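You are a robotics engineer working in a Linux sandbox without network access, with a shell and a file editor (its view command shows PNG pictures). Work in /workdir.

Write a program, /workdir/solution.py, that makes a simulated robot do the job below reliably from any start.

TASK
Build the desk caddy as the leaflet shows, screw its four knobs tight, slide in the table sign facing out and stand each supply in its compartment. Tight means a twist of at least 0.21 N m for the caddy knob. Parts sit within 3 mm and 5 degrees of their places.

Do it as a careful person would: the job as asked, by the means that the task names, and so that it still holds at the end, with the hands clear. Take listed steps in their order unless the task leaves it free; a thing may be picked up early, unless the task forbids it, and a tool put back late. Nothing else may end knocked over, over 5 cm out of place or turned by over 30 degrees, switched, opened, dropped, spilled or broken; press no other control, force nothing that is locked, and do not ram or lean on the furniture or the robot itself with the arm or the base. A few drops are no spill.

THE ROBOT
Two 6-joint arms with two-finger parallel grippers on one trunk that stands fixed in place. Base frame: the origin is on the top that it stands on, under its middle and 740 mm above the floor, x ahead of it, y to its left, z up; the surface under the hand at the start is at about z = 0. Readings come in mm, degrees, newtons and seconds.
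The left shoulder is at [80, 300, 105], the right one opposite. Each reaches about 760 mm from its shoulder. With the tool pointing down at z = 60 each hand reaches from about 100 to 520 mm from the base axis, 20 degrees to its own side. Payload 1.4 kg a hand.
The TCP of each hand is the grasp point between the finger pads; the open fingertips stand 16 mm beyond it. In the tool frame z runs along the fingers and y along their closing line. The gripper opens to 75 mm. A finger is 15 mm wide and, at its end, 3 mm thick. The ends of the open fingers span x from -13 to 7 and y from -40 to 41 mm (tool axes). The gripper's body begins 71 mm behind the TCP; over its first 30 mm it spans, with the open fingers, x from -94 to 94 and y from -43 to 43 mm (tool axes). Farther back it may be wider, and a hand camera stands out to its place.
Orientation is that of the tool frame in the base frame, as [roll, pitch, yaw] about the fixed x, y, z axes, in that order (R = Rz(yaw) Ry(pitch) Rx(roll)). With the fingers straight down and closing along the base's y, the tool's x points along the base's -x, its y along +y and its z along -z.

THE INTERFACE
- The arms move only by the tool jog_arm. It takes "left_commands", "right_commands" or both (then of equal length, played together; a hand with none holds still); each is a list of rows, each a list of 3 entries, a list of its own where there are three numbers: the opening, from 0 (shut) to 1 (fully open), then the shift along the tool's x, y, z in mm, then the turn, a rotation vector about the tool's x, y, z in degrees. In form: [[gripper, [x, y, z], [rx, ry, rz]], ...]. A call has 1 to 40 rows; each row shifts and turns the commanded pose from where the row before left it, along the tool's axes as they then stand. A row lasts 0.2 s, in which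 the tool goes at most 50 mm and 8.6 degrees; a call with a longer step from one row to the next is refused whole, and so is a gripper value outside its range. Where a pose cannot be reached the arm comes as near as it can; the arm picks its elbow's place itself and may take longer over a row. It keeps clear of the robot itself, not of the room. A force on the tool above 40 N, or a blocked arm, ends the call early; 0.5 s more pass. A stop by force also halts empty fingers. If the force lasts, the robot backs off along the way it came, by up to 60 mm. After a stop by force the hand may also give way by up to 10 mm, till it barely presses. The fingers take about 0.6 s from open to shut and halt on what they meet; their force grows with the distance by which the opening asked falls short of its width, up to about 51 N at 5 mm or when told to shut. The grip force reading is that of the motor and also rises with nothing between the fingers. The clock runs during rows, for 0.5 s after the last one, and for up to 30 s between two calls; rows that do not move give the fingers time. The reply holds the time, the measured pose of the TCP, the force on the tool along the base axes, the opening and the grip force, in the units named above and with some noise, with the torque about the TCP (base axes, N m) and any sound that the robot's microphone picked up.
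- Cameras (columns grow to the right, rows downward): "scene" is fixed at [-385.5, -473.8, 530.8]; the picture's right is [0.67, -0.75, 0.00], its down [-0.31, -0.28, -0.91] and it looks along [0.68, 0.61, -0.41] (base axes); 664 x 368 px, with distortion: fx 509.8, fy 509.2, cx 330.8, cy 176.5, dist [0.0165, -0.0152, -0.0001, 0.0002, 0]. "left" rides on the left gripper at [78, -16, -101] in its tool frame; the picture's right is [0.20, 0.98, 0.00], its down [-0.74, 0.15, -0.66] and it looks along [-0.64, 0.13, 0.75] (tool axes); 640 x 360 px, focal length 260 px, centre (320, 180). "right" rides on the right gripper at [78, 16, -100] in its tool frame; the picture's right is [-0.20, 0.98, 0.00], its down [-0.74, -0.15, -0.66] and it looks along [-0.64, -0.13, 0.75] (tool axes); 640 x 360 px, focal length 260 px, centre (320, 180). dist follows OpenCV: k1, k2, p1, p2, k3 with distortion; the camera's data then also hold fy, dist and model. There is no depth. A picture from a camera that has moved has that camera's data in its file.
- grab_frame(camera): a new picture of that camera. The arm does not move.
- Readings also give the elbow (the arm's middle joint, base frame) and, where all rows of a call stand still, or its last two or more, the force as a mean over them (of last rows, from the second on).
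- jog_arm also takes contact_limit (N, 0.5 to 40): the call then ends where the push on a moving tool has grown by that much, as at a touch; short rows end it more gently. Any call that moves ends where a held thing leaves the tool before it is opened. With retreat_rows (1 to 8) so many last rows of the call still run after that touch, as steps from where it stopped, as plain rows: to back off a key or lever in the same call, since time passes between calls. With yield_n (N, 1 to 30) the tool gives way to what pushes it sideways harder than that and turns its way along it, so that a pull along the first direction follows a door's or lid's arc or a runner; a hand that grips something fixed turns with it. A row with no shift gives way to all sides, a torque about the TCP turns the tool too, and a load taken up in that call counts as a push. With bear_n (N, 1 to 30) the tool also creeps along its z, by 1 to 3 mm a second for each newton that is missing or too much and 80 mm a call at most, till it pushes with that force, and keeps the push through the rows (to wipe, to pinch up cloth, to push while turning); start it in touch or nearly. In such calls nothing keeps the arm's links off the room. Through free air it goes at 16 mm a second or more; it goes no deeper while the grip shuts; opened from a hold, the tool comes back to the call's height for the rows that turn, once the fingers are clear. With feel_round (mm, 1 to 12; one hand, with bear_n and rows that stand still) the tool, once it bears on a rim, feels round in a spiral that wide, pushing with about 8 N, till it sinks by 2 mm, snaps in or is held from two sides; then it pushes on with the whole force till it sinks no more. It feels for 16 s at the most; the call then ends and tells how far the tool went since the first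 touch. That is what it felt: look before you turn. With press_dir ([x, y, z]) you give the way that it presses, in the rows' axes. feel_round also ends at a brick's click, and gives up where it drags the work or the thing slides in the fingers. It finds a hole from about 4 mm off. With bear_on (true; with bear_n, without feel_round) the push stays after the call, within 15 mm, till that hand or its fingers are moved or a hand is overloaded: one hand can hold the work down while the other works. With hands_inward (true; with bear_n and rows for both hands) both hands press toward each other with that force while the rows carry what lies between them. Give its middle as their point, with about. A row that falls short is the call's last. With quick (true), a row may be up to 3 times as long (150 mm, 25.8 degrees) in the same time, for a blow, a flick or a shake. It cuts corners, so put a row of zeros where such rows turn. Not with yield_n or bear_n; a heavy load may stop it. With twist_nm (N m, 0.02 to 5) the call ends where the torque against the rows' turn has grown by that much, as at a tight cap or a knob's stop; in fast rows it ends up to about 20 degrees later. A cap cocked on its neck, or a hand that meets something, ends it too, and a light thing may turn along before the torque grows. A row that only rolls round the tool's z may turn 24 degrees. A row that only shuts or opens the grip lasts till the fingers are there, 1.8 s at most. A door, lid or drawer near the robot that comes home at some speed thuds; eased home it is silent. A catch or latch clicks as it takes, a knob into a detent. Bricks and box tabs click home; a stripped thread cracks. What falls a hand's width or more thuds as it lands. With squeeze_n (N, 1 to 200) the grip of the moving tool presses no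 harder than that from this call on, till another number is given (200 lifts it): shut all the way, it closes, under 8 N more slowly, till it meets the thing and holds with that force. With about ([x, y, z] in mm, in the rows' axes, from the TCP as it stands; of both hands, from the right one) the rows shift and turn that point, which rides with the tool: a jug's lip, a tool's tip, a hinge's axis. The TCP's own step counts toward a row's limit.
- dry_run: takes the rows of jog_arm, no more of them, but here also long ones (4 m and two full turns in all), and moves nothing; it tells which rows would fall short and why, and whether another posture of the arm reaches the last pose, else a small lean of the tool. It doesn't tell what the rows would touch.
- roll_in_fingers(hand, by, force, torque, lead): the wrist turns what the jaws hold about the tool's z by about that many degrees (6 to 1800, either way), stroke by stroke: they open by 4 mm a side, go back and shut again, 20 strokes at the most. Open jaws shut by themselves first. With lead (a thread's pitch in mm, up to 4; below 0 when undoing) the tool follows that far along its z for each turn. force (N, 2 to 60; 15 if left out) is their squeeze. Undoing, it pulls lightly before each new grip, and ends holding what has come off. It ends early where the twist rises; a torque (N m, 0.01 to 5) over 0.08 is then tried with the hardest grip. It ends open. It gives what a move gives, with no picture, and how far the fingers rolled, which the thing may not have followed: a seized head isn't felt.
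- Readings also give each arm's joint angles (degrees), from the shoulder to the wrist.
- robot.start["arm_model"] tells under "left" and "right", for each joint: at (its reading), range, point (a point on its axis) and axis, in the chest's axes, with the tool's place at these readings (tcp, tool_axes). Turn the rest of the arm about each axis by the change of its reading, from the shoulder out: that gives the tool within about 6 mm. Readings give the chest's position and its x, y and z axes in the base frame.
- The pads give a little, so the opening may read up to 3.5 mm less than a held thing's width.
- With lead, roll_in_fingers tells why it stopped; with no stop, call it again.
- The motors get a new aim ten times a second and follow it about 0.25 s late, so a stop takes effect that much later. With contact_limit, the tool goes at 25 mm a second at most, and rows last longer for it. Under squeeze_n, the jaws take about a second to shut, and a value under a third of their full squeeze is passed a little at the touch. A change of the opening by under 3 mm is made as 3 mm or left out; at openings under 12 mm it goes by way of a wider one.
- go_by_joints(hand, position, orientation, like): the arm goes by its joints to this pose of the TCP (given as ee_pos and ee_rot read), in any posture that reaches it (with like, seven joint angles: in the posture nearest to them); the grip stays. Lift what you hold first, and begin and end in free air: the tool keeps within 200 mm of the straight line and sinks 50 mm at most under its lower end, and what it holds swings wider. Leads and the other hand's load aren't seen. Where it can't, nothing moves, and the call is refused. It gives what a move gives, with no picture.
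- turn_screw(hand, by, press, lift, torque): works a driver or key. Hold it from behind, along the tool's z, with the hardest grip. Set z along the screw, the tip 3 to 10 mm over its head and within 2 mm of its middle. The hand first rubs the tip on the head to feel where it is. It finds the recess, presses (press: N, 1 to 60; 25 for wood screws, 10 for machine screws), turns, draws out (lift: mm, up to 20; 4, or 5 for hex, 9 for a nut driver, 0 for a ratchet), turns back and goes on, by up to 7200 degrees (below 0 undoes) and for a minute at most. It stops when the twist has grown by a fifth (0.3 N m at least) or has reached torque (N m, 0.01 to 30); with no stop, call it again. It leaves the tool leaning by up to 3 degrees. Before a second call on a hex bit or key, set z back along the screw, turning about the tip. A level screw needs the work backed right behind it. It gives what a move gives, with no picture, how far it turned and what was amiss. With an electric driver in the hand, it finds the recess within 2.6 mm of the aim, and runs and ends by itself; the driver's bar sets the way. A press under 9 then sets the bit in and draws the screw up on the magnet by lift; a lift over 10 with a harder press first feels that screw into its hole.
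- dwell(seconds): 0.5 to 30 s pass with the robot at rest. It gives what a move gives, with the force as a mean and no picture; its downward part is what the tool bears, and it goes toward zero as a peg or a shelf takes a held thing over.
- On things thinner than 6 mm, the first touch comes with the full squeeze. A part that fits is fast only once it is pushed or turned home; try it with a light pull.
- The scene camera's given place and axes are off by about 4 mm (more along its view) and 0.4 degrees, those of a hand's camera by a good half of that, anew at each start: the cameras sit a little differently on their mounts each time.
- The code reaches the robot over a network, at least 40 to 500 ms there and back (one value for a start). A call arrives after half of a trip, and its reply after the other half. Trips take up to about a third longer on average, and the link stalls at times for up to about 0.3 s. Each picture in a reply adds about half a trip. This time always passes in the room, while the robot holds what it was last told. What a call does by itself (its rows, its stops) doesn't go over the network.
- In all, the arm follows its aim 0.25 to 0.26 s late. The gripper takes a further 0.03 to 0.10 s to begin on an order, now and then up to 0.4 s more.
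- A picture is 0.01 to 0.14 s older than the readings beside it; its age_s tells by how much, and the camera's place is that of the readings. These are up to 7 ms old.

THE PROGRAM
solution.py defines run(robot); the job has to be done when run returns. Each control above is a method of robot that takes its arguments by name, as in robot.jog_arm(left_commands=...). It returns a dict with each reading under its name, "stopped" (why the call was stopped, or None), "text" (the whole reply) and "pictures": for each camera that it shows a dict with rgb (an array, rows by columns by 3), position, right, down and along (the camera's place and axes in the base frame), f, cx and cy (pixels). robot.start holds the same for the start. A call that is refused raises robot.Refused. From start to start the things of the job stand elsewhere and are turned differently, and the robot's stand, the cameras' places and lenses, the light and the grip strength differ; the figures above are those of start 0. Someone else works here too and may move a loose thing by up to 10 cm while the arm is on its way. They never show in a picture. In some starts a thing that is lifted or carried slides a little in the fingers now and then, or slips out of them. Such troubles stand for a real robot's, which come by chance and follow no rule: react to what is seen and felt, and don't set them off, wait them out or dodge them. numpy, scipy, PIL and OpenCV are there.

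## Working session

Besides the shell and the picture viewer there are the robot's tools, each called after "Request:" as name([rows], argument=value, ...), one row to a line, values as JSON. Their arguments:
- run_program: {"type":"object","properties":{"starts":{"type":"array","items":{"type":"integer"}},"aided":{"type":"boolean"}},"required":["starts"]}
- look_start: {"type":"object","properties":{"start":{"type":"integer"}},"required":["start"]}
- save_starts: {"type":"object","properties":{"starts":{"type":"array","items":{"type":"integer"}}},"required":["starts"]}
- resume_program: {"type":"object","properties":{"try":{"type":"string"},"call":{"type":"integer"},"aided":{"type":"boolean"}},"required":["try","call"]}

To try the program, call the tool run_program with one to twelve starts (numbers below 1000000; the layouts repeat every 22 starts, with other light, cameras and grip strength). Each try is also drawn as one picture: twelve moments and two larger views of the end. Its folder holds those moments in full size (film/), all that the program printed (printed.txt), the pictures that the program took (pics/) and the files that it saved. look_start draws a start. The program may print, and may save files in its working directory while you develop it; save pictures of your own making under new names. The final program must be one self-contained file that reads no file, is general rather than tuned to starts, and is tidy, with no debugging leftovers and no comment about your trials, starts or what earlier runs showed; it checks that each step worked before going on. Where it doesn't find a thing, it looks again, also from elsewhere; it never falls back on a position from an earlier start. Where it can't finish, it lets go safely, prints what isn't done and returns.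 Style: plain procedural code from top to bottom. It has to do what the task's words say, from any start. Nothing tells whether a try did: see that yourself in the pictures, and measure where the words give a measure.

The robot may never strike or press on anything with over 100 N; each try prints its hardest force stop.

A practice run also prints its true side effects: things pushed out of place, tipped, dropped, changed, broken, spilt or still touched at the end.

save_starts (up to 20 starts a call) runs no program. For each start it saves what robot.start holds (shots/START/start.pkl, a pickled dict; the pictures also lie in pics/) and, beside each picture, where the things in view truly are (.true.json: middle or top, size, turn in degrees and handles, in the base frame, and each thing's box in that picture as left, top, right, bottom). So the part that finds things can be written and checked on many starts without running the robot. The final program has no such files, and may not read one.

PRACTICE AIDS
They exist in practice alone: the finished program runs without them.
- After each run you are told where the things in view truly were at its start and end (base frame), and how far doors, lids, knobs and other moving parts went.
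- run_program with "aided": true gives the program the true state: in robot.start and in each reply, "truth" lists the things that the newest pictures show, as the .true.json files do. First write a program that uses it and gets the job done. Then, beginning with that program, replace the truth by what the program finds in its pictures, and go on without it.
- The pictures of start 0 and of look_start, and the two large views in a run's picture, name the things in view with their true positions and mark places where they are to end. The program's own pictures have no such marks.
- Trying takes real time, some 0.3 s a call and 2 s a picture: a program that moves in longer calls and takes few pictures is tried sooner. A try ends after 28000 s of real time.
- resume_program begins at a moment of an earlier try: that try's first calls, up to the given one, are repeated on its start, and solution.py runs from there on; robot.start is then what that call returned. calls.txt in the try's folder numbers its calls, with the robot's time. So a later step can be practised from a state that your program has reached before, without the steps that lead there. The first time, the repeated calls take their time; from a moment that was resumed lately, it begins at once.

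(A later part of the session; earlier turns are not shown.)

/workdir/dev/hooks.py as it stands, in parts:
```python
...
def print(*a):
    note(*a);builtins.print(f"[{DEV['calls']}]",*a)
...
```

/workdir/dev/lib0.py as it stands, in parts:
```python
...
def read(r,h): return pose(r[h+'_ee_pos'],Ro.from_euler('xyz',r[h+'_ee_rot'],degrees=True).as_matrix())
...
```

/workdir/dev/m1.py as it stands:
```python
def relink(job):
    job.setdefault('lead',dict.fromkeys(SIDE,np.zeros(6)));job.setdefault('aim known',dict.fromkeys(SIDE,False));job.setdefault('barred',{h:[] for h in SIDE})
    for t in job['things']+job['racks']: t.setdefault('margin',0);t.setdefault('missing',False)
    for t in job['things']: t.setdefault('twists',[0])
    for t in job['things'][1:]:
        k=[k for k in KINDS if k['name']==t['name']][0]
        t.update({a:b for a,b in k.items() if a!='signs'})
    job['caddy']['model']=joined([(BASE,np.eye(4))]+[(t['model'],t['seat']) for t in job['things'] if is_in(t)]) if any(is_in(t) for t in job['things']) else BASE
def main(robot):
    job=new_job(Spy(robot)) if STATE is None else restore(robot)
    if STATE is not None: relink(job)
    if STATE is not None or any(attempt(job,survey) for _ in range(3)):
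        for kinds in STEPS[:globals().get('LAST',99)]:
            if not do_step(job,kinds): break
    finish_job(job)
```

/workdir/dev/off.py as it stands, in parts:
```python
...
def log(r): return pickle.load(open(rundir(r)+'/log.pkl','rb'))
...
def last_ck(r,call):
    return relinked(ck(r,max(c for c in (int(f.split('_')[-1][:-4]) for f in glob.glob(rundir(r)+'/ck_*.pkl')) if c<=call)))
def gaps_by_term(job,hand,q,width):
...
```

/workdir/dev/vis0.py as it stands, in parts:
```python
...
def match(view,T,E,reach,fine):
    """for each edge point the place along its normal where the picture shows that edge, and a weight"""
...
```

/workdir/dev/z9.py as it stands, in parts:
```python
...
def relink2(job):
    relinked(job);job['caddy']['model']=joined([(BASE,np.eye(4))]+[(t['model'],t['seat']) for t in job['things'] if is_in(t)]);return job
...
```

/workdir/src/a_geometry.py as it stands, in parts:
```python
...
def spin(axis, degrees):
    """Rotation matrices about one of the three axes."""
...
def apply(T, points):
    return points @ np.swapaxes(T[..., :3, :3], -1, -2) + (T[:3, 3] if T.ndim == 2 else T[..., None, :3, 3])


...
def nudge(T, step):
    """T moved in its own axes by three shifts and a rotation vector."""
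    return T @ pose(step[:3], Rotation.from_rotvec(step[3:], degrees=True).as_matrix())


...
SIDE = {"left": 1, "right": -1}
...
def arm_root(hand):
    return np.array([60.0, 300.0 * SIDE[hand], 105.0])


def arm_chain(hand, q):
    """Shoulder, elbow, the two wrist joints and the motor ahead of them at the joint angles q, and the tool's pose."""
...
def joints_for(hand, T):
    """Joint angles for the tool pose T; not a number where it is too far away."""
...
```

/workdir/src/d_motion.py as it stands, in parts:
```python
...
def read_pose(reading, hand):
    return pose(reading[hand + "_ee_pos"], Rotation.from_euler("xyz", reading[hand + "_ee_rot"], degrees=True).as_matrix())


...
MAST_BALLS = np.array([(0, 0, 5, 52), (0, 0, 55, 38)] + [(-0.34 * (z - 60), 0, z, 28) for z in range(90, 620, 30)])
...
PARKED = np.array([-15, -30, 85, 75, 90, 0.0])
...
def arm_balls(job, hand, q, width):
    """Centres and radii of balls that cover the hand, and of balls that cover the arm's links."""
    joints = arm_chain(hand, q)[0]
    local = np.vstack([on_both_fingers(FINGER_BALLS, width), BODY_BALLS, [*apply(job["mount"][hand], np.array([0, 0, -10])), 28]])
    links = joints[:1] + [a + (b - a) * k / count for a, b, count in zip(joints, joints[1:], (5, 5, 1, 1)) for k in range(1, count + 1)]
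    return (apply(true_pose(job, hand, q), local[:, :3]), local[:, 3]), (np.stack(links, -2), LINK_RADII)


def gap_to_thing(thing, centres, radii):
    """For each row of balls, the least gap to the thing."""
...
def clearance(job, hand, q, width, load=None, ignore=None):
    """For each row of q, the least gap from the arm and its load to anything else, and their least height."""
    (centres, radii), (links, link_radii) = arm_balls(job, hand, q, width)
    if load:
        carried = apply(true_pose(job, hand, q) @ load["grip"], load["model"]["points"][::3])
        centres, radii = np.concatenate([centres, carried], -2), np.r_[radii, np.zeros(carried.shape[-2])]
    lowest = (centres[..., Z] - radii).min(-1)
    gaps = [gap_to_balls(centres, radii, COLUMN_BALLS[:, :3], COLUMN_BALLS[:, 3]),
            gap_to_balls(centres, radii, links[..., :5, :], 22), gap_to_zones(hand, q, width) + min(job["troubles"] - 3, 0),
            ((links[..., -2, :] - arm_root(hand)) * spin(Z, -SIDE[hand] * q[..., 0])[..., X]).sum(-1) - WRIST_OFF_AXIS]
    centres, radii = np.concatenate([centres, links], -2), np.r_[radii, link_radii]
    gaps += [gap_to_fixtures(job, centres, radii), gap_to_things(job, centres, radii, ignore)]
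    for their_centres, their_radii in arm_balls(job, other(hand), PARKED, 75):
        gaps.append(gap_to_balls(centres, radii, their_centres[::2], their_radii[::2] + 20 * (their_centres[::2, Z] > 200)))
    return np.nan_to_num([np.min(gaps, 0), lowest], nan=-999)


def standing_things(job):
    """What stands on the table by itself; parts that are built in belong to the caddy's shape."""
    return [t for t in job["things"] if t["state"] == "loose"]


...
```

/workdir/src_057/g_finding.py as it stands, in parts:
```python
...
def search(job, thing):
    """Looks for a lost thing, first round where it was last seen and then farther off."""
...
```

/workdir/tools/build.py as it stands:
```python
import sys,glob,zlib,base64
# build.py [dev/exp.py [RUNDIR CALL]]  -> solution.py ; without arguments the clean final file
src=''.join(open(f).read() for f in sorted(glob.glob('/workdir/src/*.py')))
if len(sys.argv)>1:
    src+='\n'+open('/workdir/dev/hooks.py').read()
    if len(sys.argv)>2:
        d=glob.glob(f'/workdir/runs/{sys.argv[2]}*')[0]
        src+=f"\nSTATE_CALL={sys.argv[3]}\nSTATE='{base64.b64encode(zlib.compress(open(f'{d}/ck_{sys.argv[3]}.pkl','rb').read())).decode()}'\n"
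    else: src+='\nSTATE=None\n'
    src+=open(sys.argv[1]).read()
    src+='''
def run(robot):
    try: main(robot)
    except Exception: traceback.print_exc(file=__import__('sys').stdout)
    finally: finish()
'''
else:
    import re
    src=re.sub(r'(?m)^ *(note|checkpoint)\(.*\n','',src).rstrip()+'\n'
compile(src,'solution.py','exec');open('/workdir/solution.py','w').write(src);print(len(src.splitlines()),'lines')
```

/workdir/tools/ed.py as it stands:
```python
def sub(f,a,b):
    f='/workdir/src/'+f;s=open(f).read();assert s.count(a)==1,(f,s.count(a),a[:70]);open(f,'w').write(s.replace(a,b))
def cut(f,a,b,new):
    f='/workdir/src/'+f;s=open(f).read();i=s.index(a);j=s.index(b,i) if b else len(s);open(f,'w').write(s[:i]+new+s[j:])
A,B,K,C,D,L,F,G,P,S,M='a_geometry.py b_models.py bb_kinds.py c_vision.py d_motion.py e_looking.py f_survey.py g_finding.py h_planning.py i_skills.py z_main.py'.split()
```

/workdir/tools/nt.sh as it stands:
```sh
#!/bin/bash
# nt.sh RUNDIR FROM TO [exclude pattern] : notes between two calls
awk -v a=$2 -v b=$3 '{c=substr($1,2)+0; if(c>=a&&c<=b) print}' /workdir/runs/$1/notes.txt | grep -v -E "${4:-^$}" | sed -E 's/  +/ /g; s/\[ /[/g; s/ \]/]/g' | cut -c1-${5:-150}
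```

```bash
cd /workdir && bash tools/nt.sh 057_start486 995 1012 "zzzz" 160; cat > /tmp/a.py <<'EOF'
exec(open('/workdir/dev/z9.py').read())
import re
r='057_start486';L=log(r);job=relink2(last_ck(r,1007));hand='left'
for l in L:
    if l[0]=='call' and 1003<=l[1]<=1008 and l[2]=='jog_arm':
        t=l[4]['text'];q=np.delete(eval(re.search(hand+r'_joint angles: (.*)',t).group(1)),2)
        print(l[1],len(l[3].get('left_commands',[])),q,re.search(hand+r'_ee_pos: (.*)',t).group(1),re.search(r'right_joint angles: (.*)',t).group(1),gaps_by_term(job,hand,q,40)[:3])
        if l[1]==1007:
            T=read_pose(prev,hand)
            for row in l[3]['left_commands']:
                T=nudge(T,np.r_[row[1],row[2]]);q=joints_for(hand,T);print('   ',q.round(),T[:3,3].round(),gaps_by_term(job,hand,q,40)[:3])
        prev=l[4]
EOF
python3 /tmp/a.py | cut -c1-230; cat v/sim1.txt v/sim2.txt
```

```text
[995 1658s] locate knob 0.89 0.98 [-0.87 -0.64 0.25 -0.17 0.37 -0.01]
[995 1658s] reach miss [3.22 0.43 -0.57 -0.31 0.38 0.21]
[996 1661s] lag [0.12 0.23 -0.36 -0.27 0.17 0.12] [-0.54 -0.31 -0.51]
[997 1661s] locate knob 0.88 0.98 [-0.06 -0.08 -0.4 0.07 -0.14 -0.01]
[997 1661s] reach miss [-2.43 -0.22 -1.05 0.17 -0.36 -0.06]
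[998 1663s] lag [0.05 0.4 -1.11 -0.78 -0.07 -0.11] [-0.13 -1.7 1.85]
[999 1663s] locate knob 0.83 0.98 [0.13 0.03 -0.04 -0.31 -0.13 -0.01]
[999 1663s] reach miss [0.64 -1.26 1.14 0.26 0.26 -0.43]
[1000 1665s] settle [0.19 -0.04 -1.83 0.49 0.35 -0.29]
[1001 1665s] locate knob 0.65 0.98 [-0.68 -0.52 0.25 -0.18 0.61 -0.01]
[1001 1665s] at grasp [0.81 -0.03 -2.15 0.24 0.9 -0.1]
[1002 1668s] width 26.6 27.6
[1005 1670s] in hand knob 0.81 0.81 [0.77 -0.02 0.29 0.37 -0.12 0.] [0.77 -0.02 0.29 0.37 -0.12 0.]
[1005 1670s] eased way 0.0
[1008 1677s] in hand knob 0.78 0.78 [-0.42 -0.53 -0.12 -0.58 0.26 -0.] [0.35 -0.55 0.16 -0.21 0.14 -0.]
[1009 1679s] lag [0.15 -0.17 0.02 0.13 0.2 0.23] [-0.79 -0.86 1.48]
[1010 1679s] in hand knob 0.84 0.84 [-0.18 -0.23 -0.12 0.06 -0.02 -0.] [0.37 -0.52 0.11 0.14 -0.01 -0.]
[1011 1682s] lag [0.05 -0.38 0.55 0.67 0.18 -0.06] [0.1 -0.21 0.83]
[1012 1682s] in hand knob 0.84 0.84 [-0.11 -0.11 -0.14 0.07 -0.09 0.] [0.26 -0.63 0.02 0.22 -0.11 -0.]
1003 4 [ 75.2  43.   69.   48.5  56.9 -55.5] [130.5, -202.6, 33.7] [-14.8, -29.9, 0.0, 84.9, 74.9, 90.3, -0.2] [(6.8, 'hand', 41, 'caddy'), (9.0, 'hand', 0, 'knob'), (31.5, 'column')]
1004 3 [ 74.8  42.   68.6  50.2  56.7 -56.1] [132.3, -199.3, 42.9] [-14.8, -29.9, 0.0, 84.9, 74.9, 90.3, -0.2] [(9.4, 'hand', 42, 'caddy'), (15.9, 'hand', 0, 'knob'), (38.5, 'column')]
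1007 25 [ 93.4  28.   87.3  47.7 124.2  56.7] [97.4, -138.9, 58.7] [-14.8, -30.0, 0.0, 84.8, 74.9, 90.3, -0.2] [(32.4, 'link', 'parked', 1), (44.0, 'hand', 'mast'), (48.5, 'link', 'mast')]
    [ 75.  44.  63.  55.  62. -56.] [ 149. -198.   45.] [(8.8, 'hand', 42, 'caddy'), (16.7, 'hand', 17, 'knob'), (43.1, 'column')]
    [ 75.  44.  58.  60.  67. -56.] [ 163. -197.   62.] [(19.6, 'hand', 42, 'caddy'), (34.5, 'hand', 17, 'knob'), (49.6, 'hand', 'parked', 1)]
    [ 75.  45.  50.  65.  68. -56.] [ 168. -208.  101.] [(39.5, 'link', 'parked', 0), (40.2, 'hand', 42, 'caddy'), (47.2, 'hand', 'parked', 1)]
    [ 75.  45.  41.  69.  69. -56.] [ 172. -214.  140.] [(32.3, 'link', 'parked', 0), (51.2, 'hand', 'parked', 1), (55.8, 'hand', 'parked', 0)]
    [ 77.  42.  43.  68.  72. -47.] [ 160. -208.  153.] [(28.4, 'link', 'parked', 0), (46.6, 'hand', 'parked', 1), (48.2, 'hand', 'parked', 0)]
    [ 78.  40.  44.  68.  76. -39.] [ 153. -203.  157.] [(26.1, 'link', 'parked', 0), (40.0, 'hand', 'parked', 1), (47.5, 'hand', 'parked', 0)]
    [ 79.  39.  45.  68.  79. -31.] [ 145. -197.  161.] [(26.3, 'link', 'parked', 0), (34.8, 'hand', 'parked', 1), (47.6, 'hand', 'parked', 0)]
    [ 81.  38.  47.  67.  82. -23.] [ 137. -193.  165.] [(28.7, 'link', 'parked', 0), (31.1, 'hand', 'parked', 1), (47.9, 'hand', 'parked', 0)]
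    [ 82.  37.  48.  67.  86. -15.] [ 129. -189.  169.] [(29.0, 'hand', 'parked', 1), (33.3, 'link', 'parked', 0), (48.4, 'hand', 'parked', 0)]
    [83. 35. 49. 67. 89. -7.] [ 121. -186.  174.] [(28.6, 'hand', 'parked', 1), (39.6, 'link', 'parked', 0), (50.1, 'hand', 'parked', 0)]
    [84. 34. 50. 66. 92.  1.] [ 113. -183.  178.] [(29.9, 'hand', 'parked', 1), (47.4, 'link', 'parked', 0), (51.3, 'link', 'parked', 1)]
    [86. 33. 51. 66. 96.  8.] [ 110. -180.  179.] [(32.6, 'hand', 'parked', 1), (46.3, 'link', 'parked', 1), (53.0, 'link', 'parked', 0)]
    [ 87.  32.  53.  66. 101.  15.] [ 107. -177.  181.] [(36.5, 'hand', 'parked', 1), (42.3, 'link', 'parked', 1), (49.1, 'hand', 'mast')]
    [ 88.  31.  54.  66. 105.  22.] [ 104. -175.  183.] [(39.3, 'link', 'parked', 1), (41.3, 'hand', 'parked', 1), (42.3, 'hand', 'mast')]
    [ 89.  30.  55.  65. 109.  29.] [ 102. -173.  185.] [(37.5, 'link', 'parked', 1), (40.1, 'hand', 'mast'), (45.5, 'hand', 'parked', 1)]
    [ 90.  29.  57.  65. 113.  36.] [ 100. -172.  187.] [(36.7, 'link', 'parked', 1), (42.4, 'hand', 'mast'), (49.7, 'hand', 'parked', 1)]
    [ 91.  28.  58.  65. 117.  43.] [  99. -171.  191.] [(37.1, 'link', 'parked', 1), (48.4, 'hand', 'mast'), (52.6, 'hand', 'parked', 1)]
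    [ 92.  27.  60.  65. 122.  50.] [  98. -170.  195.] [(37.2, 'link', 'parked', 1), (52.8, 'hand', 'parked', 1), (57.1, 'hand', 'mast')]
    [ 94.  26.  61.  65. 126.  57.] [  98. -169.  199.] [(37.1, 'link', 'parked', 1), (51.0, 'hand', 'parked', 1), (67.3, 'hand', 'mast')]
    [ 94.  28.  67.  60. 126.  57.] [  98. -172.  155.] [(30.5, 'link', 'parked', 1), (49.5, 'hand', 'parked', 1), (64.6, 'link', 'mast')]
    [ 94.  29.  73.  56. 126.  57.] [  98. -169.  121.] [(22.0, 'link', 'parked', 1), (47.4, 'hand', 'parked', 1), (57.2, 'link', 'mast')]
    [ 94.  29.  78.  53. 125.  57.] [  95. -160.   93.] [(23.5, 'link', 'parked', 1), (50.1, 'hand', 'parked', 1), (53.3, 'link', 'mast')]
    [ 94.  29.  83.  50. 124.  57.] [  95. -149.   66.] [(23.6, 'link', 'parked', 1), (47.7, 'link', 'mast'), (53.5, 'hand', 17, 'knob')]
    [ 94.  30.  89.  47. 124.  57.] [  94. -135.   40.] [(32.9, 'link', 'parked', 1), (38.7, 'hand', 'mast'), (43.6, 'link', 'mast')]
    [ 94.  30.  89.  47. 124.  57.] [  94. -135.   40.] [(32.9, 'link', 'parked', 1), (38.7, 'hand', 'mast'), (43.6, 'link', 'mast')]
057_start484 L0 ok 57s s:post
057_start486 L2 ok 30s s:post s:green  s:blue w r:knob
056_start463 L1 ok 110s s:yellow s:green  s:knob r:knob s:table  s:glue b s:glue s s:glue s
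```

```bash
cd /workdir && cat > /tmp/a.py <<'EOF'
exec(open('/workdir/dev/z9.py').read())
r='057_start486';L=log(r);job=relink2(last_ck(r,1007));hand='left'
def balls(hand,q):
    stand,off,_=job['error'][hand];q=q+off
    J,T=arm_chain(hand,q);sw=spin(Z,-SIDE[hand]*q[0]);hump=J[1]+60*(sw@spin(Y,q[1]+q[2]-90))[:,2]
    P=[];N=[]
    for nm,a,b,rad in (('upper',J[0],J[1],38),('hump',J[1],hump,42),('fore',hump,J[2],34),('wrist',J[2],J[3],34),('motor',J[3],J[4],36)):
        for s in np.linspace(0,1,8): P.append([*apply(stand,a+s*(b-a)),rad]);N.append(nm)
    (c,rr),_=arm_balls(job,hand,(q-off)[None],40 if hand=='left' else 75)
    return np.vstack([P,np.c_[c[0],rr]]),N+['hand%d'%i for i in range(len(rr))]
B,NB=balls('right',PARKED)
for l in L:
    if l[0]=='call' and l[2]=='jog_arm' and l[1]<=1007:
        if l[1]==1007:
            T=read_pose(prev,hand)
            for row in l[3]['left_commands']:
                T=nudge(T,np.r_[row[1],row[2]]);q=joints_for(hand,T);A,NA=balls('left',q)
                G=np.linalg.norm(A[:,None,:3]-B[None,:,:3],axis=2)-A[:,3,None]-B[None,:,3];i,j=np.unravel_index(G[:40].argmin(),G[:40].shape)
                M=np.linalg.norm(A[:40,None,:3]-MAST_BALLS[None,:,:3],axis=2)-A[:40,3,None]-MAST_BALLS[None,:,3]
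                print(q.round(),round(G[i,j]),NA[i],NB[j],A[i].round(),'mast',round(M.min()),NA[M.min(1).argmin()],min((round(gap_to_thing(t,A[None,:40,:3],A[:40,3])[0]),t['name']) for t in standing_things(job)))
        prev=l[4]
EOF
python3 /tmp/a.py | cut -c1-230; cat v/sim1.txt v/sim2.txt
```

```text
[ 75.  44.  63.  55.  62. -56.] 78 motor hand42 [ 187. -219.  227.   36.] mast 129 hump (90, 'caddy')
[ 75.  44.  58.  60.  67. -56.] 62 motor hand42 [ 187. -220.  247.   36.] mast 129 hump (109, 'caddy')
[ 75.  45.  50.  65.  68. -56.] 37 motor hand42 [ 187. -221.  289.   36.] mast 128 hump (145, 'caddy')
[ 75.  45.  41.  69.  69. -56.] 29 motor hand42 [ 184. -216.  329.   36.] mast 128 hump (181, 'caddy')
[ 77.  42.  43.  68.  72. -47.] 27 motor hand42 [ 167. -210.  345.   36.] mast 128 hump (198, 'caddy')
[ 78.  40.  44.  68.  76. -39.] 27 motor hand42 [ 154. -209.  350.   36.] mast 127 hump (206, 'caddy')
[ 79.  39.  45.  68.  79. -31.] 29 motor hand42 [ 141. -207.  355.   36.] mast 126 hump (214, 'caddy')
[ 81.  38.  47.  67.  82. -23.] 33 motor hand42 [ 129. -204.  360.   36.] mast 125 hump (222, 'caddy')
[ 82.  37.  48.  67.  86. -15.] 40 motor hand42 [ 116. -201.  365.   36.] mast 124 fore (230, 'caddy')
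[83. 35. 49. 67. 89. -7.] 48 motor hand42 [ 104. -198.  370.   36.] mast 120 fore (239, 'caddy')
[84. 34. 50. 66. 92.  1.] 57 motor hand42 [  92. -195.  375.   36.] mast 116 fore (247, 'caddy')
[86. 33. 51. 66. 96.  8.] 63 motor hand42 [  82. -192.  375.   36.] mast 111 fore (252, 'caddy')
[ 87.  32.  53.  66. 101.  15.] 64 motor fore [  72. -189.  376.   36.] mast 106 fore (257, 'caddy')
[ 88.  31.  54.  66. 105.  22.] 62 motor fore [  62. -187.  376.   36.] mast 101 fore (262, 'caddy')
[ 89.  30.  55.  65. 109.  29.] 58 motor fore [  52. -183.  376.   36.] mast 96 fore (267, 'caddy')
[ 90.  29.  57.  65. 113.  36.] 56 motor hump [  43. -180.  377.   36.] mast 91 fore (272, 'caddy')
[ 91.  28.  58.  65. 117.  43.] 53 motor hump [  33. -176.  377.   36.] mast 85 fore (277, 'caddy')
[ 92.  27.  60.  65. 122.  50.] 50 motor hump [  24. -172.  377.   36.] mast 80 fore (283, 'caddy')
[ 94.  26.  61.  65. 126.  57.] 48 motor hump [  15. -168.  377.   36.] mast 74 fore (288, 'caddy')
[ 94.  28.  67.  60. 126.  57.] 30 motor hump [  14. -182.  332.   36.] mast 66 fore (255, 'caddy')
[ 94.  29.  73.  56. 126.  57.] 26 motor upper [  14. -186.  297.   36.] mast 60 fore (232, 'caddy')
[ 94.  29.  78.  53. 125.  57.] 27 motor upper [  14. -184.  269.   36.] mast 55 fore (215, 'caddy')
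[ 94.  29.  83.  50. 124.  57.] 34 motor upper [  15. -180.  242.   36.] mast 50 fore (200, 'caddy')
[ 94.  30.  89.  47. 124.  57.] 42 motor upper [  15. -174.  215.   36.] mast 44 fore (184, 'knob')
[ 94.  30.  89.  47. 124.  57.] 42 motor upper [  15. -174.  215.   36.] mast 44 fore (184, 'knob')
057_start484 L0 ok 57s s:post
057_start486 L2 ok 30s s:post s:green  s:blue w r:knob
057_start488 L4 ok 52s s:red wa r:knob r:knob s:pencil
057_start490 L6 ok 64s r:knob s:glue b
056_start463 L1 ok 110s s:yellow s:green  s:knob r:knob s:table  s:glue b s:glue s s:glue s
056_start465 L3 ok 109s s:post s:table  s:glue s r:glue s r:pencil
056_start467 L5 ok 18s s:post
```

```bash
cd /workdir && cat > /tmp/e3.py <<'EOF'
exec(open('/workdir/tools/ed.py').read())
sub(D,'''    joints = arm_chain(hand, q)[0]
    local =''','''    stand, offsets, _ = job["error"][hand]
    joints = [apply(stand, joint) for joint in arm_chain(hand, q + offsets)[0]]
    local =''')
sub(D,'''    links = joints[:1] + [a + (b - a) * k / count for a, b, count in zip(joints, joints[1:], (5, 5, 1, 1)) for k in range(1, count + 1)]
''','''    links = joints[:1] + [a + (b - a) * (k + 1) / count for a, b, count in zip(joints, joints[1:], (5, 5, 1, 1)) for k in range(count)]
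''')
sub(D,'((links[..., -2, :] - arm_root(hand))','((arm_chain(hand, q)[0][3] - arm_root(hand))')
EOF
python3 /tmp/e3.py; cat > /tmp/a.py <<'EOF'
exec(open('/workdir/dev/z9.py').read())
r='057_start486';job=relink2(last_ck(r,1007));hand='left'
for q in ([94,28,67,60,126,57.],[94,29,73,56,126,57.],[94,29,78,53,125,57.],[78,40,44,68,76,-39.]):
    print(clearance(job,hand,np.array([q]),28).ravel(),gaps_by_term(job,hand,np.array(q),28)[:2])
print(job['error'])
EOF
python3 /tmp/a.py; sleep 420; cat v/sim1.txt v/sim2.txt
```

```text
[  5.08 141.11] [(22.1, 'link', 'parked', 1), (48.0, 'link', 'mast')]
[ -5.06 104.6 ] [(14.9, 'link', 'parked', 1), (40.5, 'link', 'mast')]
[-2.76 79.3 ] [(17.2, 'link', 'parked', 1), (36.9, 'link', 'mast')]
[  5.18 144.48] [(25.2, 'link', 'parked', 0), (39.1, 'hand', 'parked', 1)]
{'left': (array([[ 1.  ,  0.  , -0.01, -9.78],
       [-0.  ,  1.  , -0.  ,  4.1 ],
       [ 0.01,  0.  ,  1.  , -1.66],
       [ 0.  ,  0.  ,  0.  ,  1.  ]]), array([ 0.26,  0.58, -0.39, -2.23, -0.02,  2.39]), array([[ 1.  ,  0.  , -0.01,  0.  ],
       [ 0.  ,  1.  ,  0.  ,  0.  ],
       [ 0.01, -0.  ,  1.  ,  0.  ],
       [ 0.  ,  0.  ,  0.  ,  1.  ]])), 'right': (array([[ 1.  ,  0.  , -0.01,  9.6 ],
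       [-0.  ,  1.  , -0.  , -1.42],
       [ 0.01,  0.  ,  1.  , -1.49],
       [ 0.  ,  0.  ,  0.  ,  1.  ]]), array([0.11, 0.34, 0.14, 1.93, 0.3 , 2.5 ]), array([[ 1.  ,  0.  , -0.  ,  0.  ],
       [-0.  ,  1.  , -0.01,  0.  ],
       [ 0.  ,  0.01,  1.  ,  0.  ],
       [ 0.  ,  0.  ,  0.  ,  1.  ]]))}
057_start484 L0 ok 57s s:post
057_start486 L2 ok 30s s:post s:green  s:blue w r:knob
057_start488 L4 ok 52s s:red wa r:knob r:knob s:pencil
057_start490 L6 ok 64s r:knob s:glue b
057_start471 L9 ok 40s r:post s:blue w
056_start474 L12 ok 51s r:post s:green  r:knob r:glue s
050_start389 L15 ok 5s 
056_start480 L18 ok 70s s:post r:post s:post s:red wa r:knob s:glue s
057_start482 L20 ok 50s s:red wa r:knob s:table  s:table 
056_start463 L1 ok 110s s:yellow s:green  s:knob r:knob s:table  s:glue b s:glue s s:glue s
056_start465 L3 ok 109s s:post s:table  s:glue s r:glue s r:pencil
056_start467 L5 ok 18s s:post
057_start492 L8 ok 59s r:glue b s:yellow s:green  s:pencil
057_start495 L11 ok 120s s:post s:red wa r:knob r:knob s:table  s:crayon s:glue s
051_start409 L13 ok 15s s:red wa
056_start478 L16 ok 59s s:post s:red wa !blue w !blue w !blue w r:glue b s:blue w r:crayon r:knob s:pencil
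050_start393 L19 ok 118s s:post r:post s:post s:table  s:glue s r:pencil
```

```bash
cd /workdir && cp -r src src_058 && python3 tools/build.py dev/m1.py && export OMP_NUM_THREADS=1 OPENBLAS_NUM_THREADS=1 && (nohup python3 dev/sim.py 6 $(cat /tmp/l1 /tmp/l2 | tr '\n' ' ' | sed 's/\([0-9]\)05/\1 05/') > v/sim1.txt 2>&1 &)
```

```text
2542 lines
```

Request:
run_program(starts=[496,497,498,499,500,501,504,517])

```text
start 496: the program ran to its end; ended at 1882 s after 1229 calls; force stops 0; side effects: none; picture: runs/058_start496/film.png
truly, at the start (base frame, mm): caddy base middle [188.0, -55.0, 40.0], turned -108.0 degrees; corner post middle [388.0, 72.0, 33.0], turned -173.0 degrees; corner post middle [395.0, 232.0, 33.0], turned -173.0 degrees; corner post middle [23.0, 122.0, 33.0], turned -60.0 degrees; yellow caddy wall middle [294.0, 105.0, 36.0], turned -90.0 degrees; green caddy wall middle [338.0, 105.0, 36.0], turned -90.0 degrees; blue caddy wall middle [250.0, 105.0, 36.0], turned -90.0 degrees; lower divider middle [255.0, -255.0, 35.0], turned -90.0 degrees; upper divider middle [295.0, -255.0, 35.0], turned -90.0 degrees; table sign middle [190.0, -255.0, 30.0], turned -90.0 degrees; crayon tube middle [390.0, -94.0, 51.0], turned 167.0 degrees; glue stick middle [393.0, -165.0, 55.0], turned 31.0 degrees; glue bottle middle [39.0, -157.0, 65.0], turned 104.0 degrees; pencil tube middle [317.0, -149.0, 56.0], turned 97.0 degrees; caddy knob middle [397.0, 298.0, 7.0], turned 162.0 degrees; caddy knob middle [127.0, -185.0, 7.0], turned 19.0 degrees
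truly, at the end (base frame, mm): caddy base middle [204.0, -78.0, 40.0], turned -46.0 degrees; corner post middle [281.0, -79.0, 40.0], turned 134.0 degrees; corner post middle [128.0, -77.0, 40.0], turned -46.0 degrees; corner post middle [203.0, -155.0, 40.0], turned 44.0 degrees; red caddy wall middle [164.0, -116.0, 41.0], turned -46.0 degrees; yellow caddy wall middle [241.0, -116.0, 41.0], turned 44.0 degrees; green caddy wall middle [242.0, -42.0, 41.0], turned 134.0 degrees; blue caddy wall middle [168.0, -41.0, 41.0], turned -136.0 degrees; lower divider middle [204.0, -78.0, 40.0], turned 134.0 degrees; upper divider middle [204.0, -78.0, 40.0], turned -136.0 degrees; table sign middle [162.0, -118.0, 63.0], turned -46.0 degrees; crayon tube middle [167.0, -78.0, 61.0], turned 152.0 degrees; glue stick middle [202.0, -116.0, 65.0], turned 30.0 degrees; glue bottle middle [238.0, -81.0, 75.0], turned 178.0 degrees; pencil tube middle [203.0, -42.0, 66.0], turned 80.0 degrees; caddy knob middle [205.0, -2.0, 80.0], turned 111.0 degrees
[888] Trouble: the hand does not settle over the knob
[920] Trouble: the knob is not where it was
[1229] The caddy is built and filled.

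start 497: the program ran to its end; ended at 2442 s after 1263 calls; force stops 0; side effects: none; picture: runs/058_start497/film.png
truly, at the start (base frame, mm): caddy base middle [198.0, 9.0, 40.0], turned 56.0 degrees; corner post middle [307.0, 304.0, 33.0], turned -117.0 degrees; corner post middle [399.0, 233.0, 33.0], turned 57.0 degrees; corner post middle [359.0, 320.0, 33.0], turned 8.0 degrees; corner post middle [285.0, 440.0, 33.0], turned 88.0 degrees; red caddy wall middle [203.0, 205.0, 36.0], turned -90.0 degrees; yellow caddy wall middle [294.0, 205.0, 36.0], turned -90.0 degrees; green caddy wall middle [338.0, 205.0, 36.0], turned -90.0 degrees; blue caddy wall middle [250.0, 205.0, 36.0], turned -90.0 degrees; lower divider middle [255.0, -155.0, 35.0], turned -90.0 degrees; upper divider middle [295.0, -155.0, 35.0], turned -90.0 degrees; crayon tube middle [359.0, -74.0, 51.0], turned -110.0 degrees; glue stick middle [170.0, -357.0, 55.0], turned -155.0 degrees; glue bottle middle [510.0, -202.0, 65.0], turned -159.0 degrees; pencil tube middle [100.0, -169.0, 56.0], turned -171.0 degrees; caddy knob middle [124.0, 151.0, 7.0], turned 5.0 degrees
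truly, at the end (base frame, mm): caddy base middle [172.0, 26.0, 40.0], turned -93.0 degrees; corner post middle [121.0, 83.0, 40.0], turned -93.0 degrees; corner post middle [116.0, -25.0, 40.0], turned -3.0 degrees; corner post middle [229.0, 78.0, 40.0], turned 177.0 degrees; red caddy wall middle [117.0, 29.0, 41.0], turned -93.0 degrees; yellow caddy wall middle [170.0, -26.0, 41.0], turned -3.0 degrees; green caddy wall middle [225.0, 24.0, 41.0], turned 87.0 degrees; blue caddy wall middle [174.0, 79.0, 41.0], turned 177.0 degrees; lower divider middle [172.0, 26.0, 40.0], turned -92.0 degrees; upper divider middle [172.0, 26.0, 40.0], turned 177.0 degrees; table sign middle [114.0, 29.0, 63.0], turned -93.0 degrees; crayon tube middle [147.0, 52.0, 61.0], turned -112.0 degrees; glue stick middle [144.0, 1.0, 65.0], turned -53.0 degrees; glue bottle middle [197.0, 0.0, 75.0], turned -102.0 degrees; pencil tube middle [199.0, 49.0, 66.0], turned -10.0 degrees; caddy knob middle [229.0, 78.0, 80.0], turned 151.0 degrees
[532] Trouble: the knob is not where it was
[810] Trouble: stopped in row 5 (left hand): the held thing left the tool
[1263] The caddy is built and filled.

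start 498: the program ran to its end; ended at 2351 s after 1394 calls; force stops 0; side effects: none; picture: runs/058_start498/film.png
truly, at the start (base frame, mm): caddy base middle [215.0, -136.0, 40.0], turned -89.0 degrees; corner post middle [61.0, -111.0, 33.0], turned -96.0 degrees; corner post middle [211.0, 178.0, 33.0], turned 123.0 degrees; corner post middle [417.0, 207.0, 33.0], turned 152.0 degrees; corner post middle [75.0, 125.0, 33.0], turned 53.0 degrees; red caddy wall middle [203.0, 55.0, 36.0], turned -90.0 degrees; yellow caddy wall middle [294.0, 55.0, 36.0], turned -90.0 degrees; green caddy wall middle [338.0, 55.0, 36.0], turned -90.0 degrees; blue caddy wall middle [250.0, 55.0, 36.0], turned -90.0 degrees; lower divider middle [255.0, -305.0, 35.0], turned -90.0 degrees; upper divider middle [295.0, -305.0, 35.0], turned -90.0 degrees; table sign middle [190.0, -305.0, 30.0], turned -90.0 degrees; crayon tube middle [206.0, -406.0, 51.0], turned 71.0 degrees; glue stick middle [469.0, -390.0, 55.0], turned 115.0 degrees; glue bottle middle [381.0, -460.0, 65.0], turned 4.0 degrees; pencil tube middle [427.0, -530.0, 56.0], turned -173.0 degrees
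truly, at the end (base frame, mm): caddy base middle [146.0, -105.0, 40.0], turned -161.0 degrees; corner post middle [180.0, -36.0, 40.0], turned -162.0 degrees; corner post middle [113.0, -173.0, 40.0], turned 19.0 degrees; corner post middle [215.0, -139.0, 40.0], turned 109.0 degrees; corner post middle [78.0, -71.0, 40.0], turned -71.0 degrees; red caddy wall middle [128.0, -52.0, 41.0], turned -161.0 degrees; yellow caddy wall middle [97.0, -122.0, 41.0], turned -71.0 degrees; green caddy wall middle [163.0, -154.0, 41.0], turned 19.0 degrees; blue caddy wall middle [196.0, -88.0, 41.0], turned 109.0 degrees; lower divider middle [146.0, -105.0, 40.0], turned -161.0 degrees; upper divider middle [146.0, -105.0, 40.0], turned -71.0 degrees; table sign middle [128.0, -49.0, 63.0], turned -161.0 degrees; crayon tube middle [160.0, -74.0, 61.0], turned -180.0 degrees; glue stick middle [114.0, -88.0, 65.0], turned -167.0 degrees; glue bottle middle [129.0, -138.0, 75.0], turned 68.0 degrees; pencil tube middle [175.0, -123.0, 66.0], turned -79.0 degrees
[1394] The caddy is built and filled.

start 499: the program ran to its end; ended at 1772 s after 1166 calls; force stops 0; side effects: none; picture: runs/058_start499/film.png
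truly, at the start (base frame, mm): caddy base middle [157.0, -7.0, 40.0], turned -7.0 degrees; corner post middle [285.0, 308.0, 33.0], turned -43.0 degrees; corner post middle [300.0, 445.0, 33.0], turned -153.0 degrees; corner post middle [400.0, 248.0, 33.0], turned 87.0 degrees; corner post middle [278.0, 98.0, 33.0], turned 52.0 degrees; red caddy wall middle [203.0, 205.0, 36.0], turned -90.0 degrees; yellow caddy wall middle [294.0, 205.0, 36.0], turned -90.0 degrees; green caddy wall middle [338.0, 205.0, 36.0], turned -90.0 degrees; blue caddy wall middle [250.0, 205.0, 36.0], turned -90.0 degrees; lower divider middle [255.0, -155.0, 35.0], turned -90.0 degrees; upper divider middle [295.0, -155.0, 35.0], turned -90.0 degrees; table sign middle [190.0, -155.0, 30.0], turned -90.0 degrees; crayon tube middle [37.0, -101.0, 51.0], turned -103.0 degrees; glue stick middle [306.0, 25.0, 55.0], turned -12.0 degrees; glue bottle middle [454.0, -261.0, 65.0], turned -1.0 degrees; pencil tube middle [522.0, -264.0, 56.0], turned 172.0 degrees
truly, at the end (base frame, mm): caddy base middle [170.0, 40.0, 40.0], turned -64.0 degrees; corner post middle [242.0, 15.0, 40.0], turned 116.0 degrees; corner post middle [98.0, 65.0, 40.0], turned -64.0 degrees; corner post middle [195.0, 112.0, 40.0], turned -154.0 degrees; corner post middle [145.0, -32.0, 40.0], turned 26.0 degrees; red caddy wall middle [120.0, 16.0, 41.0], turned -64.0 degrees; yellow caddy wall middle [193.0, -7.0, 41.0], turned 26.0 degrees; green caddy wall middle [217.0, 62.0, 41.0], turned 116.0 degrees; blue caddy wall middle [147.0, 86.0, 41.0], turned -154.0 degrees; lower divider middle [170.0, 40.0, 40.0], turned 116.0 degrees; upper divider middle [170.0, 40.0, 40.0], turned -154.0 degrees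; table sign middle [117.0, 14.0, 63.0], turned -64.0 degrees; crayon tube middle [135.0, 54.0, 61.0], turned -77.0 degrees; glue stick middle [156.0, 5.0, 65.0], turned -17.0 degrees; glue bottle middle [201.0, 25.0, 75.0], turned 86.0 degrees; pencil tube middle [182.0, 74.0, 66.0], turned -103.0 degrees
[853] Trouble: the knob's thread has not caught
[1166] The caddy is built and filled.

start 500: the program ran to its end; ended at 2500 s after 1358 calls; force stops 0; side effects: none; picture: runs/058_start500/film.png
truly, at the start (base frame, mm): caddy base middle [143.0, 1.0, 40.0], turned 178.0 degrees; corner post middle [30.0, 122.0, 33.0], turned 167.0 degrees; corner post middle [353.0, 37.0, 33.0], turned 132.0 degrees; corner post middle [311.0, 422.0, 33.0], turned -122.0 degrees; corner post middle [403.0, 263.0, 33.0], turned 179.0 degrees; red caddy wall middle [203.0, 155.0, 36.0], turned -90.0 degrees; yellow caddy wall middle [294.0, 155.0, 36.0], turned -90.0 degrees; green caddy wall middle [338.0, 155.0, 36.0], turned -90.0 degrees; blue caddy wall middle [250.0, 155.0, 36.0], turned -90.0 degrees; lower divider middle [255.0, -205.0, 35.0], turned -90.0 degrees; upper divider middle [295.0, -205.0, 35.0], turned -90.0 degrees; crayon tube middle [250.0, -321.0, 51.0], turned -32.0 degrees; glue stick middle [393.0, -283.0, 55.0], turned 130.0 degrees; glue bottle middle [262.0, -81.0, 65.0], turned 87.0 degrees; pencil tube middle [429.0, -393.0, 56.0], turned 2.0 degrees; caddy knob middle [396.0, -120.0, 7.0], turned -140.0 degrees
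truly, at the end (base frame, mm): caddy base middle [190.0, -27.0, 40.0], turned -141.0 degrees; corner post middle [114.0, -19.0, 40.0], turned -51.0 degrees; corner post middle [266.0, -35.0, 40.0], turned 129.0 degrees; corner post middle [198.0, 49.0, 40.0], turned -141.0 degrees; red caddy wall middle [156.0, 16.0, 41.0], turned -141.0 degrees; yellow caddy wall middle [149.0, -60.0, 41.0], turned -51.0 degrees; green caddy wall middle [223.0, -68.0, 41.0], turned 39.0 degrees; blue caddy wall middle [231.0, 6.0, 41.0], turned 129.0 degrees; lower divider middle [190.0, -27.0, 40.0], turned -141.0 degrees; upper divider middle [190.0, -27.0, 40.0], turned 129.0 degrees; table sign middle [154.0, 19.0, 63.0], turned -142.0 degrees; crayon tube middle [193.0, 10.0, 61.0], turned 81.0 degrees; glue stick middle [153.0, -26.0, 65.0], turned 153.0 degrees; glue bottle middle [183.0, -65.0, 75.0], turned 36.0 degrees; pencil tube middle [223.0, -33.0, 66.0], turned -170.0 degrees; caddy knob middle [114.0, -19.0, 80.0], turned -180.0 degrees
[394] Trouble: no hand can get on with the blue wall
[395] Trouble: no hand can get on with the blue wall
[416] Trouble: no hand can get on with the blue wall
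[1036] Trouble: the knob's thread has not caught
[1358] The caddy is built and filled.

start 501: the program ran to its end; ended at 2419 s after 1542 calls; force stops 0; side effects: none; picture: runs/058_start501/film.png
truly, at the start (base frame, mm): caddy base middle [357.0, 44.0, 40.0], turned -99.0 degrees; corner post middle [110.0, 55.0, 33.0], turned 89.0 degrees; corner post middle [83.0, 419.0, 33.0], turned 155.0 degrees; corner post middle [263.0, 339.0, 33.0], turned -37.0 degrees; red caddy wall middle [203.0, 205.0, 36.0], turned -90.0 degrees; yellow caddy wall middle [294.0, 205.0, 36.0], turned -90.0 degrees; green caddy wall middle [338.0, 205.0, 36.0], turned -90.0 degrees; blue caddy wall middle [250.0, 205.0, 36.0], turned -90.0 degrees; upper divider middle [295.0, -155.0, 35.0], turned -90.0 degrees; glue stick middle [212.0, -308.0, 55.0], turned -47.0 degrees; glue bottle middle [350.0, -332.0, 65.0], turned -142.0 degrees; pencil tube middle [396.0, -131.0, 56.0], turned 48.0 degrees; caddy knob middle [236.0, -67.0, 7.0], turned 28.0 degrees; caddy knob middle [185.0, 104.0, 7.0], turned -102.0 degrees; caddy knob middle [393.0, -410.0, 7.0], turned -94.0 degrees; caddy knob middle [167.0, 0.0, 7.0], turned -86.0 degrees
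truly, at the end (base frame, mm): caddy base middle [386.0, -19.0, 40.0], turned 95.0 degrees; corner post middle [435.0, 40.0, 40.0], turned -175.0 degrees; corner post middle [327.0, 30.0, 40.0], turned -85.0 degrees; corner post middle [337.0, -78.0, 40.0], turned 5.0 degrees; corner post middle [445.0, -68.0, 40.0], turned 95.0 degrees; red caddy wall middle [441.0, -13.0, 41.0], turned 95.0 degrees; yellow caddy wall middle [381.0, 33.0, 41.0], turned -175.0 degrees; green caddy wall middle [334.0, -23.0, 41.0], turned -85.0 degrees; blue caddy wall middle [391.0, -71.0, 41.0], turned 5.0 degrees; lower divider middle [386.0, -18.0, 40.0], turned 95.0 degrees; upper divider middle [386.0, -18.0, 40.0], turned 5.0 degrees; table sign middle [444.0, -13.0, 63.0], turned 95.0 degrees; crayon tube middle [411.0, -42.0, 61.0], turned 162.0 degrees; glue stick middle [404.0, 10.0, 65.0], turned 63.0 degrees; glue bottle middle [358.0, 3.0, 75.0], turned 179.0 degrees; pencil tube middle [359.0, -48.0, 66.0], turned 106.0 degrees
[1542] The caddy is built and filled.

start 504: the program ran to its end; ended at 2343 s after 1345 calls; force stops 0; side effects: none; picture: runs/058_start504/film.png
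truly, at the start (base frame, mm): caddy base middle [214.0, -140.0, 40.0], turned 9.0 degrees; corner post middle [350.0, 49.0, 33.0], turned -39.0 degrees; corner post middle [106.0, 118.0, 33.0], turned -13.0 degrees; corner post middle [29.0, 157.0, 33.0], turned 148.0 degrees; corner post middle [185.0, 157.0, 33.0], turned 66.0 degrees; red caddy wall middle [153.0, 55.0, 36.0], turned -90.0 degrees; yellow caddy wall middle [244.0, 55.0, 36.0], turned -90.0 degrees; green caddy wall middle [288.0, 55.0, 36.0], turned -90.0 degrees; blue caddy wall middle [200.0, 55.0, 36.0], turned -90.0 degrees; lower divider middle [205.0, -305.0, 35.0], turned -90.0 degrees; upper divider middle [245.0, -305.0, 35.0], turned -90.0 degrees; table sign middle [140.0, -305.0, 30.0], turned -90.0 degrees; crayon tube middle [353.0, -131.0, 51.0], turned 144.0 degrees; glue stick middle [3.0, -131.0, 55.0], turned -137.0 degrees; glue bottle middle [302.0, -397.0, 65.0], turned 7.0 degrees; pencil tube middle [137.0, -394.0, 56.0], turned 116.0 degrees
truly, at the end (base frame, mm): caddy base middle [214.0, -104.0, 40.0], turned 148.0 degrees; corner post middle [230.0, -179.0, 40.0], turned 57.0 degrees; corner post middle [289.0, -88.0, 40.0], turned 147.0 degrees; corner post middle [139.0, -121.0, 40.0], turned -33.0 degrees; red caddy wall middle [243.0, -58.0, 41.0], turned 148.0 degrees; yellow caddy wall middle [170.0, -77.0, 41.0], turned -123.0 degrees; green caddy wall middle [186.0, -148.0, 41.0], turned -32.0 degrees; blue caddy wall middle [258.0, -133.0, 41.0], turned 57.0 degrees; lower divider middle [214.0, -105.0, 40.0], turned 148.0 degrees; upper divider middle [214.0, -105.0, 40.0], turned 58.0 degrees; table sign middle [245.0, -56.0, 63.0], turned 148.0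 degrees; crayon tube middle [246.0, -100.0, 61.0], turned 141.0 degrees; glue stick middle [204.0, -68.0, 65.0], turned -80.0 degrees; glue bottle middle [179.0, -112.0, 75.0], turned 79.0 degrees; pencil tube middle [218.0, -143.0, 66.0], turned -111.0 degrees; caddy knob middle [139.0, -121.0, 80.0], turned 75.0 degrees
[1345] The caddy is built and filled.

start 517: the program ran to its end; ended at 2025 s after 1232 calls; force stops 0; side effects: none; picture: runs/058_start517/film.png
truly, at the start (base frame, mm): caddy base middle [212.0, 226.0, 40.0], turned -73.0 degrees; corner post middle [238.0, 492.0, 33.0], turned 158.0 degrees; corner post middle [311.0, 548.0, 33.0], turned -31.0 degrees; corner post middle [65.0, 493.0, 33.0], turned 49.0 degrees; corner post middle [105.0, 542.0, 33.0], turned -94.0 degrees; red caddy wall middle [203.0, 405.0, 36.0], turned -90.0 degrees; yellow caddy wall middle [294.0, 405.0, 36.0], turned -90.0 degrees; green caddy wall middle [338.0, 405.0, 36.0], turned -90.0 degrees; blue caddy wall middle [250.0, 405.0, 36.0], turned -90.0 degrees; lower divider middle [255.0, 45.0, 35.0], turned -90.0 degrees; upper divider middle [295.0, 45.0, 35.0], turned -90.0 degrees; table sign middle [190.0, 45.0, 30.0], turned -90.0 degrees; crayon tube middle [137.0, -161.0, 51.0], turned -63.0 degrees; glue stick middle [312.0, -77.0, 55.0], turned -57.0 degrees; glue bottle middle [120.0, 9.0, 65.0], turned -151.0 degrees; pencil tube middle [119.0, -59.0, 56.0], turned -108.0 degrees
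truly, at the end (base frame, mm): caddy base middle [297.0, 223.0, 40.0], turned 111.0 degrees; corner post middle [227.0, 255.0, 40.0], turned -69.0 degrees; corner post middle [328.0, 293.0, 40.0], turned -159.0 degrees; corner post middle [367.0, 192.0, 40.0], turned 111.0 degrees; corner post middle [266.0, 153.0, 40.0], turned 21.0 degrees; red caddy wall middle [349.0, 243.0, 41.0], turned 111.0 degrees; yellow caddy wall middle [278.0, 272.0, 41.0], turned -159.0 degrees; green caddy wall middle [249.0, 204.0, 41.0], turned -69.0 degrees; blue caddy wall middle [317.0, 175.0, 41.0], turned 21.0 degrees; lower divider middle [298.0, 223.0, 40.0], turned -68.0 degrees; upper divider middle [298.0, 223.0, 40.0], turned -159.0 degrees; table sign middle [352.0, 244.0, 63.0], turned 111.0 degrees; crayon tube middle [330.0, 207.0, 61.0], turned 95.0 degrees; glue stick middle [312.0, 254.0, 65.0], turned 8.0 degrees; glue bottle middle [261.0, 238.0, 75.0], turned -103.0 degrees; pencil tube middle [281.0, 191.0, 66.0], turned -57.0 degrees
[1232] The caddy is built and filled.
```

```bash
cd /workdir && cat v/sim1.txt; cat > /tmp/a.py <<'EOF'
import pickle,glob,re,collections,sys
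import numpy as np
for d in sorted(glob.glob('/workdir/runs/058_start*')):
    L=pickle.load(open(d+'/log.pkl','rb'))
    C=collections.defaultdict(list)
    for l in L:
        if l[0]=='call':
            for line in l[4].get('text','').split('\n'):
                if not re.match(r'(t:|left_|right_|chest|taken|stops so far|(left|right) joints allow|$)',line) and l[2]!='dry_run':
                    C[re.sub(r'[-\d.]+','#',line)[:70]].append((l[1],line))
    print(d[-12:],{k:(len(v),v[-1][0],re.findall(r'[\d.]+',v[-1][1])[:2]) for k,v in C.items() if 'twist' not in k and 'squeeze' not in k and 'torque' not in k})
    P=[re.findall(r'[-\d.]+',n.split('PULLED')[1].split(']')[0]) for n in open(d+'/notes.txt') if 'PULLED' in n]
    print('    pulls',[max(map(float,p)) for p in P])
EOF
python3 /tmp/a.py | cut -c1-600; python3 - <<'EOF'
import cv2,glob
im=cv2.imread('/workdir/runs/058_start496/film.png');print(im.shape)
EOF
```

```text
057_start484 L0 ok 63s s:post s:knob s:glue s
057_start486 L2 ok 38s s:post s:green  s:blue w r:knob
057_start488 L4 ok 71s s:red wa r:knob s:pencil
057_start490 L6 ok 309s r:knob r:glue b s:glue s
057_start471 L9 ok 96s r:post s:blue w
056_start474 L12 ok 37s r:post s:green  r:knob
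050_start389 L15 ok 15s s:knob
056_start480 L18 ok 96s s:post r:post s:red wa r:knob s:table  s:table 
057_start482 L20 ok 73s s:red wa s:yellow r:knob s:table 
056_start463 L1 ok 148s s:yellow s:green  r:knob s:glue s s:glue s
056_start465 L3 ok 170s s:post s:knob s:table  s:glue s r:glue s r:pencil
056_start467 L5 ok 40s r:post
057_start492 L8 ok 82s r:glue b s:post s:red wa s:yellow s:crayon
057_start495 L11 ok 223s s:post s:red wa r:knob r:knob s:table  s:crayon s:crayon s:glue s
051_start409 L13 ok 33s s:red wa
056_start478 L16 ok 65s s:blue w s:blue w r:crayon r:knob s:glue s
050_start393 L19 ok 174s s:post r:post s:glue s r:pencil s:pencil
058_start496 {}
    pulls [0.27, 0.39, 0.32, 0.45, 0.37]
058_start497 {'stopped in row # (left hand): the held thing left the tool; the comman': (1, 810, ['5'])}
    pulls [0.38, 0.42, 0.3, 0.29, 0.31]
058_start498 {}
    pulls [0.29, 0.32, 0.35, 0.35, 0.38]
058_start499 {}
    pulls [0.32, 0.36, 0.37, 0.29, 0.32]
058_start500 {}
    pulls [0.36, 0.31, 0.27, 0.38, 0.31]
058_start501 {}
    pulls [0.35, 0.35, 0.29, 0.32, 0.35]
058_start504 {}
    pulls [0.28, 0.34, 0.34, 0.33, 0.38]
058_start517 {}
    pulls [0.39, 0.31, 0.32, 0.32]
(1000, 1280, 3)
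```

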